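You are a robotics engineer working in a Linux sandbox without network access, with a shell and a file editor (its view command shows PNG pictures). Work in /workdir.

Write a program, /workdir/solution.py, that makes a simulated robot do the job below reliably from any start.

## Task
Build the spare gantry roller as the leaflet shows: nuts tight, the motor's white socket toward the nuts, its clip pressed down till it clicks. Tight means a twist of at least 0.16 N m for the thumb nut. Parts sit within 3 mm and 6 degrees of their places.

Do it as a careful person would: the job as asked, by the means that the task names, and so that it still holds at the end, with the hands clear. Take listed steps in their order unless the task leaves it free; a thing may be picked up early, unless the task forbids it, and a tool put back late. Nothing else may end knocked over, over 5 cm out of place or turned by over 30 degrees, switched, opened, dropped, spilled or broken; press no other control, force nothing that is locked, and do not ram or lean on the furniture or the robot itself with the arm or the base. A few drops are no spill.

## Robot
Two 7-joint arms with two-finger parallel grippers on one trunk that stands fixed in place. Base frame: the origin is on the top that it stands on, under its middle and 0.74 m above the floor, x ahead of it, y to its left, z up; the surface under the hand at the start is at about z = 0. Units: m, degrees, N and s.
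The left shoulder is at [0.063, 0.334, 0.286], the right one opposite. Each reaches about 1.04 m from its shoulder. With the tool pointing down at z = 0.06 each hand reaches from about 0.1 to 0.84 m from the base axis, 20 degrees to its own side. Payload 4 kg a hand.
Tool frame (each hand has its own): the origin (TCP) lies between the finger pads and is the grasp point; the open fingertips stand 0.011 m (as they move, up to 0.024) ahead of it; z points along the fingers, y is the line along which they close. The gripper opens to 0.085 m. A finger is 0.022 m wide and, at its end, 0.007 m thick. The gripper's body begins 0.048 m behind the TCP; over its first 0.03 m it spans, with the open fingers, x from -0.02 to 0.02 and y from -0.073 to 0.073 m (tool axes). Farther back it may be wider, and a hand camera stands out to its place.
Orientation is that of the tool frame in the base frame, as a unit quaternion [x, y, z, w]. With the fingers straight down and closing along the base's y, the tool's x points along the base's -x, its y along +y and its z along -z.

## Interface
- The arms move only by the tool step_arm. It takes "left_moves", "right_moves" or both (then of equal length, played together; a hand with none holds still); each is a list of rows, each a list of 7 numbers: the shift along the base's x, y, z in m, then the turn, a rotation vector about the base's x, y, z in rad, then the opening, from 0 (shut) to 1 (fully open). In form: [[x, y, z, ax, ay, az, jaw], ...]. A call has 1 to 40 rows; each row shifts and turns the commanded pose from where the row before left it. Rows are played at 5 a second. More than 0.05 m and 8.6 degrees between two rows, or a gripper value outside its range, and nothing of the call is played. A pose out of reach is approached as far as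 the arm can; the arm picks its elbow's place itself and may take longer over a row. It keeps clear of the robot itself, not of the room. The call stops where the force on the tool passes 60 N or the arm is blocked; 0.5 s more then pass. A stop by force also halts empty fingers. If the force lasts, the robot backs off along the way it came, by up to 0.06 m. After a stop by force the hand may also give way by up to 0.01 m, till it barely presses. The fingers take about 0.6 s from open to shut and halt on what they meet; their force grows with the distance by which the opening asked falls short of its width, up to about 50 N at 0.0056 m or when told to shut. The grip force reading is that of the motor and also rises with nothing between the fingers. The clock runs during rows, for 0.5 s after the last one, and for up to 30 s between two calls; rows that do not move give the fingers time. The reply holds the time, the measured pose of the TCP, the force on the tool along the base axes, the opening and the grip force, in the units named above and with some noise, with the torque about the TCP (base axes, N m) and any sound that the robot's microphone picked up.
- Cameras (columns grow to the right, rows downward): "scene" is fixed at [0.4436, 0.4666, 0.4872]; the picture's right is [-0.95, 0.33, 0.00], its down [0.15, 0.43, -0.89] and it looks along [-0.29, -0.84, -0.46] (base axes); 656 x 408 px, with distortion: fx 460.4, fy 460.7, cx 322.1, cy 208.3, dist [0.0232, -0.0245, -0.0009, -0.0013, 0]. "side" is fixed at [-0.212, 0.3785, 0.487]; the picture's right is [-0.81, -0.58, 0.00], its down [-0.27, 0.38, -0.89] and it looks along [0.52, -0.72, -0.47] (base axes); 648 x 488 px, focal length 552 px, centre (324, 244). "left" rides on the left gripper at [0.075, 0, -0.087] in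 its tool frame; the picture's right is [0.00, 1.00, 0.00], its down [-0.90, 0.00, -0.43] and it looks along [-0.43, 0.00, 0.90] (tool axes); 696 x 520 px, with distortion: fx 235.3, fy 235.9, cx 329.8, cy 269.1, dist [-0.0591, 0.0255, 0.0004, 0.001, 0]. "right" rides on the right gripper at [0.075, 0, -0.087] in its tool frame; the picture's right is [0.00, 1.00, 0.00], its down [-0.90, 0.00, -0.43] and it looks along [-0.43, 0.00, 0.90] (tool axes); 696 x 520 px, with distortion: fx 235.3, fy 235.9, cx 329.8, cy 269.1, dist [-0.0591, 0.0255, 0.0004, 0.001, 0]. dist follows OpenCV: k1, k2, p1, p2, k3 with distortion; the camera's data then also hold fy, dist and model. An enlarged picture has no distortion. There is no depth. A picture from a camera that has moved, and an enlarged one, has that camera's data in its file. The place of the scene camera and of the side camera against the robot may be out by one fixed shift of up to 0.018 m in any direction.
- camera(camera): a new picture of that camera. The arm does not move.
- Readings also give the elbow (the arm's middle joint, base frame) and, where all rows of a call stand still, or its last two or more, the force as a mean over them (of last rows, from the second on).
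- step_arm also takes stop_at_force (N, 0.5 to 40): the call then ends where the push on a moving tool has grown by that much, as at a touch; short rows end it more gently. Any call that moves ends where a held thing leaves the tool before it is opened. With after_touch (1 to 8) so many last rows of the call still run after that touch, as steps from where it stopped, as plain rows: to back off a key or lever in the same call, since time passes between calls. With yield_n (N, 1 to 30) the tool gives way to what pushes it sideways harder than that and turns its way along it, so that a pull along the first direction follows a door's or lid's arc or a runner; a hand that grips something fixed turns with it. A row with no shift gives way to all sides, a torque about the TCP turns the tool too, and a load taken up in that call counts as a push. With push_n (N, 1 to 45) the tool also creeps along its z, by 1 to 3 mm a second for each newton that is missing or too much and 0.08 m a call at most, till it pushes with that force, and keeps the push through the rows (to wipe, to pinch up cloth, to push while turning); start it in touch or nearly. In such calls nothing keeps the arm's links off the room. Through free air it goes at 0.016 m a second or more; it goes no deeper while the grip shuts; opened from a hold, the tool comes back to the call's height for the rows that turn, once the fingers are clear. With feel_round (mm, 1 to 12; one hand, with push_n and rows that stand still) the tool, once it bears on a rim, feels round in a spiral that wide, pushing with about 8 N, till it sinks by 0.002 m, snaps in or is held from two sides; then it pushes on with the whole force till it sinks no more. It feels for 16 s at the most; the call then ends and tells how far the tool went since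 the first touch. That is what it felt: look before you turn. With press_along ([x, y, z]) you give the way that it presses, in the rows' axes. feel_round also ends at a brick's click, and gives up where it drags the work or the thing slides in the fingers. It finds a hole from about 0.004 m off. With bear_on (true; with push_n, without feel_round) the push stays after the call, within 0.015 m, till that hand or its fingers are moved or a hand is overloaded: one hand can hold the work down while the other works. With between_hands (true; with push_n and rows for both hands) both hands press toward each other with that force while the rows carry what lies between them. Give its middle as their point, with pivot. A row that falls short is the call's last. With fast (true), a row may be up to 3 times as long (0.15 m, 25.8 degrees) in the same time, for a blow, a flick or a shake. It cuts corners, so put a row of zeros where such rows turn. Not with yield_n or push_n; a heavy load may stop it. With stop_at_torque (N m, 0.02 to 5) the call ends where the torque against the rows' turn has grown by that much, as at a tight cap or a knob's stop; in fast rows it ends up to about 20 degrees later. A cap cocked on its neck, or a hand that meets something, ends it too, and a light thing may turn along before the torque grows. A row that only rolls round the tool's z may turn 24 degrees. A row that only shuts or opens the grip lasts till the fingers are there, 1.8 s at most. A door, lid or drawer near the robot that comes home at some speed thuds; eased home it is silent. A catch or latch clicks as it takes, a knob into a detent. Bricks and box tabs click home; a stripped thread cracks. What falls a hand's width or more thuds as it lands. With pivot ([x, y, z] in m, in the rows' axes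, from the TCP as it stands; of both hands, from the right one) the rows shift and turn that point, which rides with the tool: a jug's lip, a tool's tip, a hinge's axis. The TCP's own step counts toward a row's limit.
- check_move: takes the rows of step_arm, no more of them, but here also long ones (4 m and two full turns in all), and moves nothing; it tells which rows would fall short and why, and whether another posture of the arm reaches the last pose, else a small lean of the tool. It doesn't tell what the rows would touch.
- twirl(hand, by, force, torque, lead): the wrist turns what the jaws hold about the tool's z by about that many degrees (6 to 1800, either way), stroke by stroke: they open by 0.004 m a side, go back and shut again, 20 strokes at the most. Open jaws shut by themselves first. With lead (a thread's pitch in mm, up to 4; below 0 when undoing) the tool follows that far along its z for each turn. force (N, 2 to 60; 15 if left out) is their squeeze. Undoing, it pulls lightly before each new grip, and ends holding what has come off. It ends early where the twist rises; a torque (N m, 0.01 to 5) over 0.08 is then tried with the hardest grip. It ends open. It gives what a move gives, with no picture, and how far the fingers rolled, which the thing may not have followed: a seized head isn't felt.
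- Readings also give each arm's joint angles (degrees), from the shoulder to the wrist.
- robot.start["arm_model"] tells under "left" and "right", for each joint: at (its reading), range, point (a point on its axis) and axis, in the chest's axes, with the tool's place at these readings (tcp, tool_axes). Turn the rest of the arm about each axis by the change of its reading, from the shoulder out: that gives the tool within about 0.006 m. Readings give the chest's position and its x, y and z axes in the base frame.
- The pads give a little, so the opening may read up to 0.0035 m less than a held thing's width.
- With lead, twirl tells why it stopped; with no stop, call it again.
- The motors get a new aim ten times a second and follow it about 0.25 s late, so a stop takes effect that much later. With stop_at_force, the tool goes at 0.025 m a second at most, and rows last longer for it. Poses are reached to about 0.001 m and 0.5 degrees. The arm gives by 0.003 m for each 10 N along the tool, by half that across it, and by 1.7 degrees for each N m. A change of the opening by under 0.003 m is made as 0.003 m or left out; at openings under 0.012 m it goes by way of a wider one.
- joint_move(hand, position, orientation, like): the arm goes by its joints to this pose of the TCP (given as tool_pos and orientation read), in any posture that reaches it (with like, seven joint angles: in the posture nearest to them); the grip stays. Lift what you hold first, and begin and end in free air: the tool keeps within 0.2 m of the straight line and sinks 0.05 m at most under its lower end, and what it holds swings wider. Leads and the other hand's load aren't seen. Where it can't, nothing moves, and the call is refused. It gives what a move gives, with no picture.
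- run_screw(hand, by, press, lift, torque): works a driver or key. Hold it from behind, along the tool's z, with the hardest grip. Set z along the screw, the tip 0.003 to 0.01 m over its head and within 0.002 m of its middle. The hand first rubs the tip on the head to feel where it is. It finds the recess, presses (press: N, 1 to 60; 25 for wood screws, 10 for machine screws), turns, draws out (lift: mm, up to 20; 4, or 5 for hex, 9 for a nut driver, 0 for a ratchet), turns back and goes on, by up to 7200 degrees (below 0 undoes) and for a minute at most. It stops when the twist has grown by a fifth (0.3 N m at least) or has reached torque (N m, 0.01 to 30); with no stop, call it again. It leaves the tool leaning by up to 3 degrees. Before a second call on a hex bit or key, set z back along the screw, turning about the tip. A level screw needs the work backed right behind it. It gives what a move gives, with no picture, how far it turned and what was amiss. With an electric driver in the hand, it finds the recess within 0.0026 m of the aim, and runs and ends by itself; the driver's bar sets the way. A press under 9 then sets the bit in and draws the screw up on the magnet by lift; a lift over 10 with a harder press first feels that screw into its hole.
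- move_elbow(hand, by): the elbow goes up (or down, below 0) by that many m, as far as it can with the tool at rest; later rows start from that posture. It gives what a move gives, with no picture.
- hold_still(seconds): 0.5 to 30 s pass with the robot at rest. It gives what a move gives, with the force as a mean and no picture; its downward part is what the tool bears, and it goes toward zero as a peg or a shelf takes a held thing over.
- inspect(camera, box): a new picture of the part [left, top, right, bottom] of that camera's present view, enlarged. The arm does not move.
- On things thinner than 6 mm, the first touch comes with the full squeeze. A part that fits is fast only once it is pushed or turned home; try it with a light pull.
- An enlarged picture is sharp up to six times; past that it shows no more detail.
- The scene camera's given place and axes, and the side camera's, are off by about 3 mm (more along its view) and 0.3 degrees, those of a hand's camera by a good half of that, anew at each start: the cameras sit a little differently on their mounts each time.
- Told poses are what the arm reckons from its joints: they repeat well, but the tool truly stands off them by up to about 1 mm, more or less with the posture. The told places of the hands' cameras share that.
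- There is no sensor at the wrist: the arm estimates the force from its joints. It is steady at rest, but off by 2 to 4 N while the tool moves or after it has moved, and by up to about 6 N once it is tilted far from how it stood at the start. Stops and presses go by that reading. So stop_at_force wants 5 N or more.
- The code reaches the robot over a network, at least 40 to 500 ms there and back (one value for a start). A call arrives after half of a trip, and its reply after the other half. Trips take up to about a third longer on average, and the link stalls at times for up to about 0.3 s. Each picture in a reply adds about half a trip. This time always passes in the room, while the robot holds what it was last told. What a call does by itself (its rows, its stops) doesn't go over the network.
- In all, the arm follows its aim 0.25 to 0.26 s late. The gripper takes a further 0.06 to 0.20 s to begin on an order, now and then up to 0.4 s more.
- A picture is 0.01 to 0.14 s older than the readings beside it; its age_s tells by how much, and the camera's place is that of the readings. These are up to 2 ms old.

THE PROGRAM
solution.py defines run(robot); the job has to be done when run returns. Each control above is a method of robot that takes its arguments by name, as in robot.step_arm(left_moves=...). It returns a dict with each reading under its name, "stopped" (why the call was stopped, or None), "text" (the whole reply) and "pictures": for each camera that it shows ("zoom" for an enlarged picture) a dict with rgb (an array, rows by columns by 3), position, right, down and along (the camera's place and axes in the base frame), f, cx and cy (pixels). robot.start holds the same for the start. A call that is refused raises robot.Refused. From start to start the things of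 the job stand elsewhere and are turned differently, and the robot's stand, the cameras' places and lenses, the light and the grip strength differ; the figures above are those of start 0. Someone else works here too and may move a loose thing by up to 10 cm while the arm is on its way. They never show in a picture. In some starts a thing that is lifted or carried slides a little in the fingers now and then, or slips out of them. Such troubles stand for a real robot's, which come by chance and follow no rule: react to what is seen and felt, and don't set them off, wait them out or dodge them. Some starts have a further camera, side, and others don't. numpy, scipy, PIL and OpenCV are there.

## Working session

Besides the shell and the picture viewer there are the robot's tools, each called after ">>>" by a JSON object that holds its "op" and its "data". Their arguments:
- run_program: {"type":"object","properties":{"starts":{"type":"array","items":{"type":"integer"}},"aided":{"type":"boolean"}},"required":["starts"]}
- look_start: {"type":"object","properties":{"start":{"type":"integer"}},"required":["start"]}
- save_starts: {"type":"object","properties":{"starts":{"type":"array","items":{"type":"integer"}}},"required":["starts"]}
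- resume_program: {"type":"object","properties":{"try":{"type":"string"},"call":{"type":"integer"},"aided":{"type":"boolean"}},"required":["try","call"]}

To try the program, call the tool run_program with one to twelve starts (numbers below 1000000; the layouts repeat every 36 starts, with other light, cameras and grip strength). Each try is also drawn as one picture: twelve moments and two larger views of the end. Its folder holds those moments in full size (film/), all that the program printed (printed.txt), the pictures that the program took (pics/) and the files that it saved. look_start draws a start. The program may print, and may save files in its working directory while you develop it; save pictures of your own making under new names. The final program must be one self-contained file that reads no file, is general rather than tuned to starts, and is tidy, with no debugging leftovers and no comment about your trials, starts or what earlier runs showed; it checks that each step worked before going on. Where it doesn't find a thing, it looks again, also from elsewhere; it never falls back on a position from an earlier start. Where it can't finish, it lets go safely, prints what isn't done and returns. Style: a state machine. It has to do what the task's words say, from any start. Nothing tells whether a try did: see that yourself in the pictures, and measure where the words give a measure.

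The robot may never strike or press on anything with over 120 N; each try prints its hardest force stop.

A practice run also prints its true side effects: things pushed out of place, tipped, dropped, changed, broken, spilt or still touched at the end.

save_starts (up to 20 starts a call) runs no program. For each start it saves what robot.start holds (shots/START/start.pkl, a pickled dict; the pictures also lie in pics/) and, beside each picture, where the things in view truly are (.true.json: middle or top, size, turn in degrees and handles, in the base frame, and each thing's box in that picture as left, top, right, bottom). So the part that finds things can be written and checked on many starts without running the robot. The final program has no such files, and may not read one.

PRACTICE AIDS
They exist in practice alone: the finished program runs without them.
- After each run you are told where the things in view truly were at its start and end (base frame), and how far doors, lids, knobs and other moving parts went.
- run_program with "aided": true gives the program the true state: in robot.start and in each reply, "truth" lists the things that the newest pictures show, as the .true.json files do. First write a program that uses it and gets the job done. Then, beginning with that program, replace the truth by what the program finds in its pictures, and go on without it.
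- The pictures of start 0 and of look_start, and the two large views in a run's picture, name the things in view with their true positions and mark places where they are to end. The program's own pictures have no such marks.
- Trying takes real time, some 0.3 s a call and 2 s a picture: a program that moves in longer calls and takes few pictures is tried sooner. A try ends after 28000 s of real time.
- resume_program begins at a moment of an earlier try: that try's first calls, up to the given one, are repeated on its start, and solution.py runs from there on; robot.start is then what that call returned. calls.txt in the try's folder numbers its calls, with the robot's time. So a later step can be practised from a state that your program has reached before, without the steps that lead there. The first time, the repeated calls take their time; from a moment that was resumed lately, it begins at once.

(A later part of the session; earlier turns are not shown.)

View /workdir/view/a.png

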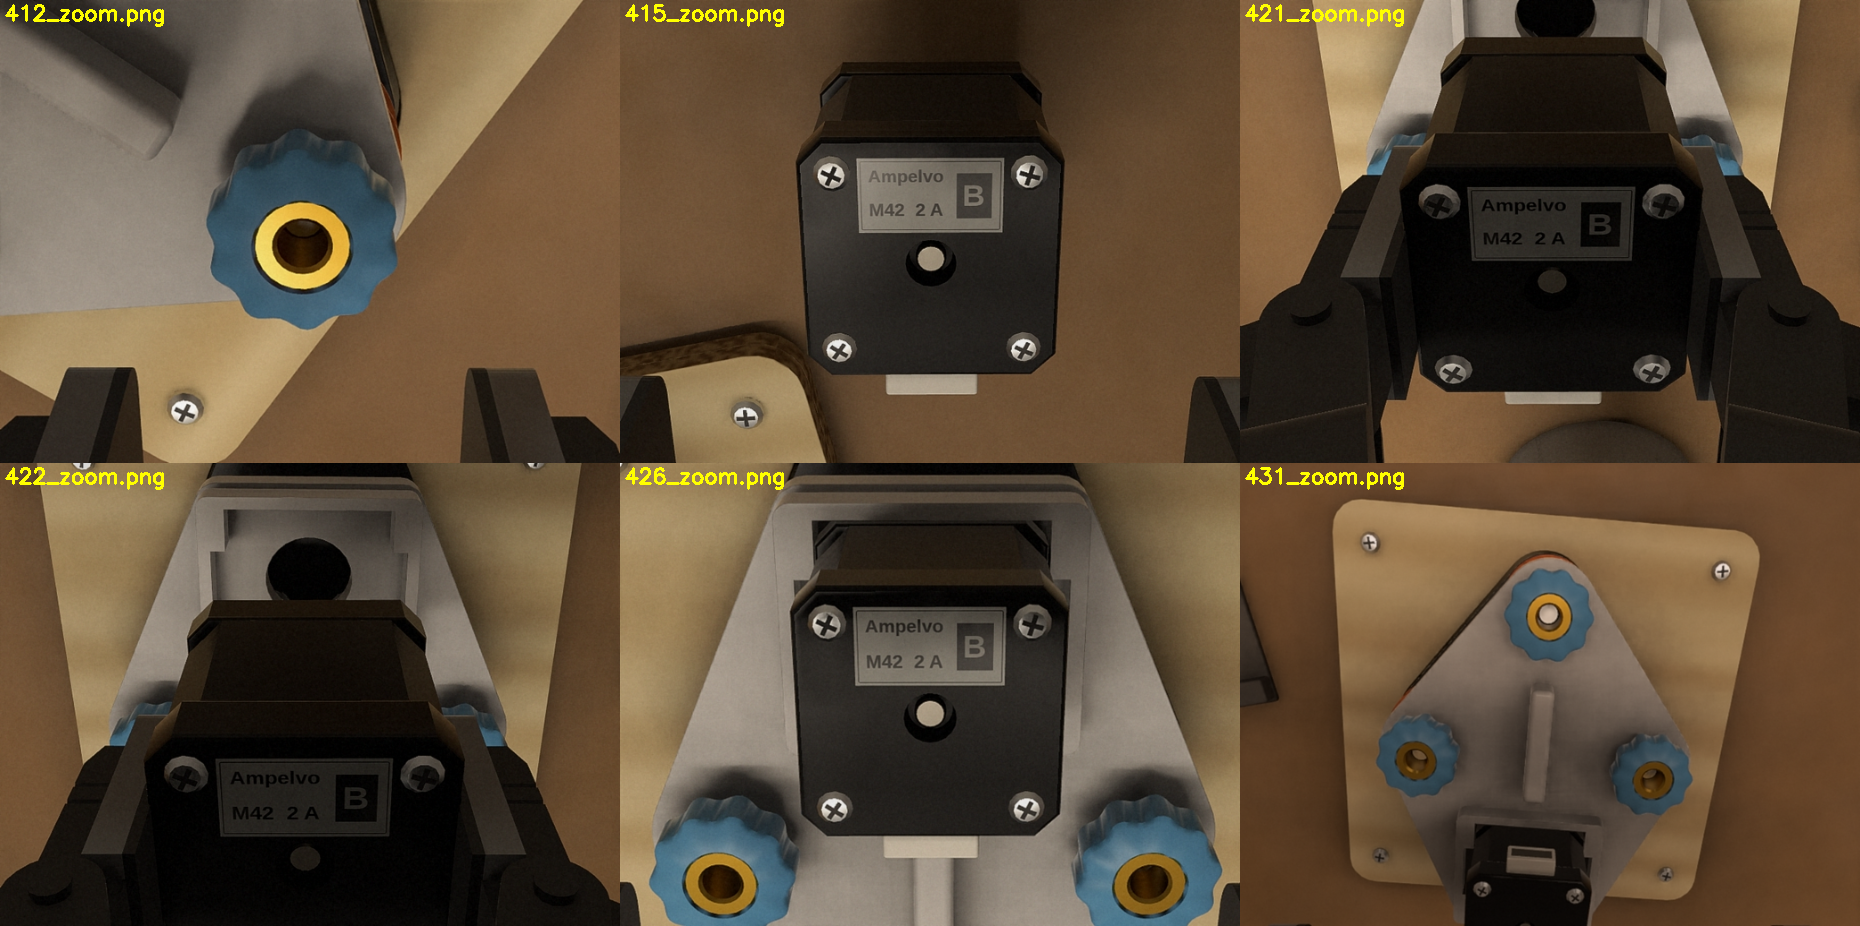

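```bash
cd /workdir && ls && wc -l src/*.py
```

```text
__pycache__
build.sh
dev
pics
resume.sh
runs
shots
solution.py
src
src_ctx5
src_ctx6
start0
view
   163 src/a_geometry.py
   275 src/b_shapes.py
   241 src/c_vision.py
   286 src/d_arms.py
   267 src/e_planning.py
   199 src/f_bench.py
   216 src/g_grips.py
   172 src/h_lookout.py
   406 src/i_job.py
  2225 total
```

```bash
cd /workdir && cat src/i_job.py
```

```text
# ---------------------------------------------------------------- the job

PATIENCE = 12       # setbacks with one part before the job is given up
NUT_TWIST = 0.25    # N m that must be felt; tight is 0.16
NUT_TRAVEL = 6.9 * MM
NUT_LEAD = 1.25 * MM / 360
NUT_GAP = 0.035     # of the fingers between two strokes


class Job:
    """The state machine. Each state is a method that returns the next one."""

    def __init__(self, robot):
        self.link = Link(robot)
        self.hands = [Hand(name, self.link) for name in HANDS]
        self.room = Room()
        self.planner = Planner(self.room, self.hands)
        self.lookout = Lookout(self.planner)
        self.todo = [(shape, seat) for shape, places in STEPS for seat in places]
        self.surveyed, self.setbacks = False, 0
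        self.plan = None
        self.in_hand = None     # the held part's pose in the tool's frame
        self.goal = None        # the pose in which it is to be let go
        self.turned = 0         # degrees that the present nut has gone down its bolt
        self.last_seen = None   # where a part was before it went missing
        self.unfinished = None  # the state that goes on with a part that is on the jig already

    def work(self, state):
        while state:
            try:
                state = state()
            except Trouble as trouble:
                print(f"{state.__name__}: {trouble}")
                self.setbacks += 1
                state = self.recover if self.setbacks <= PATIENCE else self.give_up

    # -- what the states need to know

    @property
    def hand(self):
        return self.planner.working

    @property
    def seat(self):
        return self.room.jig @ self.todo[0][1]

    def wanted(self, shape):
        return sum(each is shape for each, _ in self.todo)

    def loose(self, shape):
        parts = [part for part in self.room.parts if part.shape is shape and not part.seated]
        return sorted(parts, key=lambda part: -part.score)[:self.wanted(shape)]

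    def missing(self, least_score=0.0):
        return [shape for shape in STOCK if sum(part.score > least_score for part in self.loose(shape)) < self.wanted(shape)]

    def holding(self):
        hand = self.hand
        return (self.in_hand is not None and hand.gap > hand.jaw * FULL_GAP + 0.5 * MM
                and abs(hand.gap - self.plan.grip.width) < 4 * MM)

    def lose(self, part):
        self.room.parts = [other for other in self.room.parts if other is not part]
        self.last_seen, self.unfinished = part.pose[:3, 3], None

    def doubt(self, part):
        self.room.ghosts.append(part)
        self.lose(part)

    def entry(self):
        """How far over its goal the held part first has to fit."""
        shape = self.plan.part.shape
        if not self.plan.to_seat:
            return 0.005
        if shape in (MOTOR, CLIP):
            return 0.0092 if shape is MOTOR else 0.048
        return (PIN_TIP if shape is IDLER else BOLT_TIP) * MM - lowest_point(shape, self.goal)

    def withdraw(self, reach, rise=0.0):
        """Takes the hand straight back as far as the reach's hover, or higher."""
        hand, way = self.hand, reach.hover[:3, 3] - reach.tool[:3, 3]
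        share = (reach.hover[2, 3] - hand.order[2, 3]) / way[2]
        if share > 0:
            hover = shift(*share * way) @ hand.order
            hand.move((shift(*0.08 * share * way) @ hand.order, 0.003), (hover, 0.02), (shift(z=rise) @ hover, 0.025))

    # -- finding

    def orient(self):
        """Finds the jig, the leaflet and the walls before an arm comes down."""
        room = self.room
        near = [hand.first_view for hand in self.hands]
        fixed = [View(picture) for name, picture in self.link.robot.start["pictures"].items() if name not in HANDS]
        room.jig = find_jig(near + fixed)
        for step in ((-0.06, 0.1, 0.05), (0, -0.2, 0), (-0.08, 0.1, 0.05)):
            if room.jig is None:
                for hand in self.hands[::1 if step[1] > 0 else -1]:
                    hand.move((shift(*step) @ hand.order, 0.025))
                near = [hand.picture() for hand in self.hands]
                room.jig = find_jig(near)
        if room.jig is None:
            return self.give_up
        for view, hand in zip(near, self.hands):
            learn_bench(view, room.jig)
            hand.first_view.bench = view.bench
        room.furniture = [find_leaflet(near, room.jig), NEXT_WORKPLACE.moved(room.jig)]
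        for view in near:
            view.blockers += room.furniture
        room.walls = find_walls(near, room.jig)
        return self.survey

    def survey(self):
        """Lists the parts on the bench and maps what else stands there."""
        cells = self.lookout.bench_cells(0.03)
        weights = np.exp(-((carry(inverse(self.room.jig), cells)[:, :2] / (0.4, 0.6)) ** 2).sum(1))
        for station in range(7):
            if station < 3 or self.missing():
                self.lookout.look_around(cells, weights, STOCK, fallen=station > 4)
        self.room.clutter = map_clutter(self.lookout.overviews, self.room)
        self.surveyed = True
        return self.choose

    def seek(self):
        """Looks for a missing part: first around where it was, then farther and farther off."""
        cells = self.lookout.bench_cells(0.02)
        middle = self.room.jig[:3, 3] if self.last_seen is None else self.last_seen
        spread = norm((cells - middle)[:, :2])
        weights = np.exp(-(spread / 0.12) ** 2) + 0.02 * np.exp(-spread / 0.3)
        shape, self.last_seen = self.todo[0][0], None
        shapes = [each for each in STOCK if each is shape or each in self.missing()]
        for station in range(7):
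            self.lookout.look_around(cells, weights, shapes, 0.25 if station < 2 else 0.33, fallen=True)
            if shape not in self.missing(0.62 - 0.05 * station):
                return self.choose
        raise Trouble(f"a {shape.name} is not to be seen")

    # -- fetching

    def choose(self):
        if not self.todo:
            return self.finish
        self.plan = None
        parts = self.loose(self.todo[0][0])
        if not parts or self.last_seen is not None:
            return self.seek
        parts.sort(key=lambda part: norm(part.pose[:3, 3] - self.hand.pose[:3, 3]) + len(part.tried))
        tactics = Tactics(self.planner, {hand: self.planner.change_cost(hand) for hand in self.hands})
        self.plan = tactics.choose(parts, self.seat)
        if self.plan is None:
            self.doubt(parts[0])
            raise Trouble(f"no way to take a {parts[0].shape.name}")
        return self.approach

    def approach(self):
        plan, part = self.plan, self.plan.part
        self.lookout.take_up(plan.hand, plan.grip.opening)
        part.tried.append(plan.pick.tool)
        self.planner.travel(plan.hand, plan.pick, later=[plan.place.joints])
        found = self.lookout.locate(plan.hand, part)
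        if found.score < 0.5 and found.support * found.seen < 0.7:
            self.doubt(part)
            raise Trouble(f"the {part.shape.name} is not where it was")
        change, correction = step_between(part.pose, found.pose), found.pose @ inverse(part.pose)
        part.pose = found.pose
        if (abs(change) > leeway(6, 6, 6, 8)).any():
            part.tried.pop()
            self.setbacks += 0.5
            return self.choose if self.setbacks <= PATIENCE else self.give_up
        plan.pick.tool, plan.pick.hover = correction @ plan.pick.tool, correction @ plan.pick.hover
        return self.pick

    def pick(self):
        plan, hand = self.plan, self.hand
        tool, hover = plan.pick.tool, plan.pick.hover
        try:
            if hand.feel((shift(*0.7 * (hover - tool)[:3, 3]) @ tool, 0.005), (tool, 0.005), force=8):
                if hand.pose[2, 3] - tool[2, 3] > 0.004:
                    raise Trouble("the fingers met something")
                rise = 0.002 + fingertip(plan.grip.width) - fingertip(plan.grip.opening)
                hand.move((shift(z=hand.pose[2, 3] + rise - hand.order[2, 3]) @ hand.order, 0.003))
            self.in_hand = inverse(plan.grip.pose)
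            hand.set_gap(0)
            if not self.holding():
                self.in_hand = None
                hand.set_gap(plan.grip.opening)
                self.lose(plan.part)
                raise Trouble(f"the fingers did not get the {plan.part.shape.name}")
        finally:
            self.withdraw(plan.pick, 0.015)
        return self.bring

    def bring(self):
        plan, hand, place = self.plan, self.hand, self.plan.place
        plan.part.tried.append(place.tool)
        sides = (SWEEP, -SWEEP) if plan.part.shape is NUT and plan.to_seat else ()
        later = [hand.arm.rolled(place.joints, place.tool, np.linspace(0, side, 8))[-1] for side in sides]
        self.planner.travel(hand, place, plan.part, self.in_hand, later)
        return self.aim

    # -- seating

    def aim(self):
        """Measures the part in the fingers and its seat with one camera from one place."""
        plan, hand, shape = self.plan, self.hand, self.plan.part.shape
        held = self.lookout.in_fingers(hand, shape, self.in_hand)
        if held.support > 0.35:
            self.in_hand = held.pose
        self.goal = plan.place.tool @ inverse(plan.grip.pose)
        if plan.to_seat:
            jig = self.lookout.jig_from(hand, shape.placed(hand.pose @ self.in_hand))
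            mouth = np.r_[self.goal[:2, 3], BOLT_TIP * MM]
            offset = carry(jig @ inverse(self.room.jig), mouth) - mouth
            self.goal = nudged(self.goal, np.r_[offset, 0, 0, spin_to(self.room.jig, jig) * DEG])
        return self.insert

    def insert(self):
        plan, hand, shape = self.plan, self.hand, self.plan.part.shape
        tool, entry = self.goal @ inverse(self.in_hand), self.entry()
        height = hand.order[2, 3] - tool[2, 3]
        legs = [(max(height - 0.004, entry + 0.008), 5), (entry + 0.002, 5), (entry - 0.003, 2)]
        legs += [(0.003, 5)] * bool(entry > 0.008) + [(-0.001, 2)]
        hand.feel(*((shift(z=rise) @ tool, pace * MM) for rise, pace in legs))
        if plan.to_seat and shape is NUT:
            return self.start_nut
        allowed = {PLATE: 0.0025, MOTOR: 0.0025, CLIP: 0.005}.get(shape, max(entry - 0.006, 0.0025))
        if plan.to_seat and hand.pose[2, 3] - tool[2, 3] > allowed:
            hand.play(hand.still(3), push_n=8, feel_round=3, press_along=[0, 0, -1])
        if hand.pose[2, 3] - tool[2, 3] > (allowed if plan.to_seat else 0.006):
            raise Trouble(f"the {shape.name} does not go down")
        return self.release

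    def start_nut(self):
        """Turns the held nut about its bolt, with a light push, until it is on the thread."""
        hand = self.hand
        miss = (hand.pose @ self.in_hand)[2, 3] - NUT_TRAVEL - self.goal[2, 3]
        if abs(miss) > 0.003:
            raise Trouble("the nut is not on the bolt's tip")
        self.goal = self.plan.part.pose = shift(z=miss) @ self.goal
        onward = self.nut_range()[1]
        pushed = inverse(self.goal) @ shift(z=-1.2 * MM) @ hand.order
        hand.move(*((self.goal @ turn("z", -angle) @ pushed, 0.005) for angle in range(0, onward + 1, 8)))
        self.in_hand, self.turned, self.unfinished = None, onward, self.revisit
        hand.set_gap(NUT_GAP)
        return self.run_down

    def nut_rise(self):
        return max(NUT_TRAVEL - self.turned * NUT_LEAD, 0)

    def nut_range(self):
        lowest = shift(z=max(self.nut_rise() - 2 * SWEEP * NUT_LEAD, 0)) @ self.plan.place.tool
        return self.planner.roll_range(self.hand, self.plan.part, lowest, NUT_GAP)

    def stroke(self, gap, most, steps):
        """Takes a new grip on the nut and turns it on, the last of the way in these steps.

        Tells whether the fingers rode over its lobes, as they do once it stands fast, and the greatest twist.
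        """
        hand = self.hand
        back, onward = self.nut_range()
        angle = min(onward - back, most)
        if angle <= sum(steps):
            raise Trouble("no room to turn the nut")
        middle = shift(z=self.nut_rise()) @ self.goal @ self.plan.grip.pose
        start = middle @ turn("z", onward - angle)
        hand.check(hand.play(hand.roll(onward - angle - spin_to(middle, hand.order))
                             + hand.rows(despun(hand.order, start), start, 0.005)))
        rows = hand.jaws(gap) + hand.rows(start, shift(z=-angle * NUT_LEAD) @ start, 0.005)
        gaps, twists = [], []
        for step in (angle - sum(steps), *steps):
            hand.check(hand.play(rows + hand.roll(step)))
            rows, self.turned = [], self.turned + step
            gaps.append(hand.gap)
            twists.append(hand.reading("wrist_torque")[2])
        hand.set_gap(NUT_GAP)
        if abs(gaps[-1] - self.plan.grip.width) > 1.8 * MM:
            raise Trouble("the fingers lost the nut")
        return np.ptp(gaps) > 0.45 * MM, max(twists)

    def run_down(self):
        """Spins the nut down in a light grip, which slips before it can do harm."""
        share = self.turned * NUT_LEAD / NUT_TRAVEL
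        if share > 1.3:
            raise Trouble("the nut does not come down")
        fast, _ = self.stroke(0.0255, 2 * SWEEP, (12, 12) if share > 0.75 else ())
        return self.tighten if fast else self.run_down

    def tighten(self):
        """Turns the nut in a firm grip, and if need be in the hardest, until it withstands the twist."""
        for gap in (0.0235, 0, 0):
            fast, twist = self.stroke(gap, 48, (6,) * 7)
            if not fast:
                return self.run_down
            if twist > NUT_TWIST:
                self.withdraw(self.plan.place, 0.02)
                return self.verify
        raise Trouble("the nut does not come tight")

    def revisit(self):
        """Backs off a nut that is on its bolt, sees how far down it is, and comes to it again."""
        plan, hand = self.plan, self.hand
        hand.set_gap(NUT_GAP)
        self.withdraw(plan.place, 0.02)
        self.planner.travel(hand, plan.place)
        rise = self.lookout.on_bolt(hand, plan.part, self.goal)
        if rise is None:
            self.lose(plan.part)
            raise Trouble("the nut is off its bolt")
        self.turned = (NUT_TRAVEL - np.clip(rise, 0, NUT_TRAVEL)) / NUT_LEAD
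        tool = shift(z=self.nut_rise()) @ self.goal @ plan.grip.pose
        if hand.feel((shift(z=0.02) @ tool, 0.005), (tool, 0.003)):
            raise Trouble("the fingers met something")
        return self.run_down

    def release(self):
        plan, hand = self.plan, self.hand
        self.in_hand, plan.part.pose = None, self.goal
        if plan.to_seat:
            self.unfinished = self.press if plan.part.shape is CLIP else self.verify
        hand.set_gap(plan.grip.opening)
        self.withdraw(plan.place, 0.02)
        if plan.to_seat:
            return self.unfinished
        plan.part.tried.clear()
        self.setbacks += 1
        return self.choose if self.setbacks <= PATIENCE else self.give_up

    def press(self):
        """Presses on the clip with the shut fingertips, harder and harder, until it is heard to click."""
        top = shift(*self.goal[:3, 3]) @ shift(z=CLIP_TOP * MM + fingertip(0))
        tools = [top @ turn("z", yaw) @ POINT_DOWN for yaw in range(0, 360, 30)]
        hand, reach = self.planner.quickest([(self.planner.change_cost(hand), hand, tool) for tool in tools for hand in self.hands], 0.04)
        self.lookout.take_up(hand, 0)
        self.planner.travel(hand, reach)
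        try:
            hand.feel((reach.tool, 0.003))
            for force in (15, 25, 35, 45):
                if not self.link.clicked and hand.pose[2, 3] - reach.tool[2, 3] < 0.007:
                    hand.play(hand.still(8), push_n=force)
        finally:
            self.withdraw(reach, 0.02)
        hand.set_gap(FULL_GAP)
        return self.verify

    def verify(self):
        part = self.plan.part
        if not self.lookout.on_seat(self.hand, part, self.seat):
            if part.shape is not NUT:
                self.lose(part)
            raise Trouble(f"the {part.shape.name} is not on its seat")
        if part.shape is CLIP and not self.link.clicked:
            raise Trouble("the clip has not clicked")
        part.pose, part.seated = self.seat, True
        self.room.parts = [other for other in self.room.parts if other.seated or not overlap(other, part)]
        self.todo.pop(0)
        self.setbacks, self.unfinished, self.link.clicked = 0, None, False
        return self.choose

    # -- setbacks and endings

    def recover(self):
        """Gets the hand clear, and goes on from what it still holds."""
        plan, hand = self.plan, self.hand
        if not self.surveyed:
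            return self.orient if self.room.jig is None else self.survey
        if self.in_hand is None:
            return self.unfinished or self.choose
        at_seat = plan.to_seat and norm((hand.pose @ self.in_hand - self.seat)[:2, 3]) < 0.01
        if not self.holding():
            plan.part.pose, self.in_hand = hand.pose @ self.in_hand, None
            self.withdraw(plan.place if at_seat else plan.pick, 0.02)
            hand.set_gap(plan.grip.opening)
            if at_seat:
                return self.verify
            self.lose(plan.part)
            return self.seek
        if norm((hand.pose - plan.place.tool)[:2, 3]) < 0.03:
            self.withdraw(plan.place)
        tactics = Tactics(self.planner, {hand: 0})
        onward = tactics.transfer(plan.part, None, self.seat, [plan.grip], True) if plan.to_seat else None
        if onward is None or self.setbacks % 4 > 2:
            onward = tactics.detour(plan.part, None, self.seat, [plan.grip]) or onward
        self.plan = onward or plan
        return self.bring

    def finish(self):
        with contextlib.suppress(Trouble):
            self.hand.move((shift(z=0.05) @ self.hand.order, 0.02))
        print("The gantry roller is built.")

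    def give_up(self):
        """Lowers whatever is held until it rests, lets go, and tells what is left to do."""
        hand = self.hand
        with contextlib.suppress(Trouble):
            if self.holding():
                start = hand.order
                hand.feel((shift(z=-lowest_point(self.plan.part.shape, start @ self.in_hand)) @ start, 0.005))
                hand.set_gap(self.plan.grip.opening)
                hand.move((start, 0.02))
        print("Not done:", ", ".join(shape.name for shape, _ in self.todo))


def run(robot):
    job = Job(robot)
    job.work(job.orient)
```

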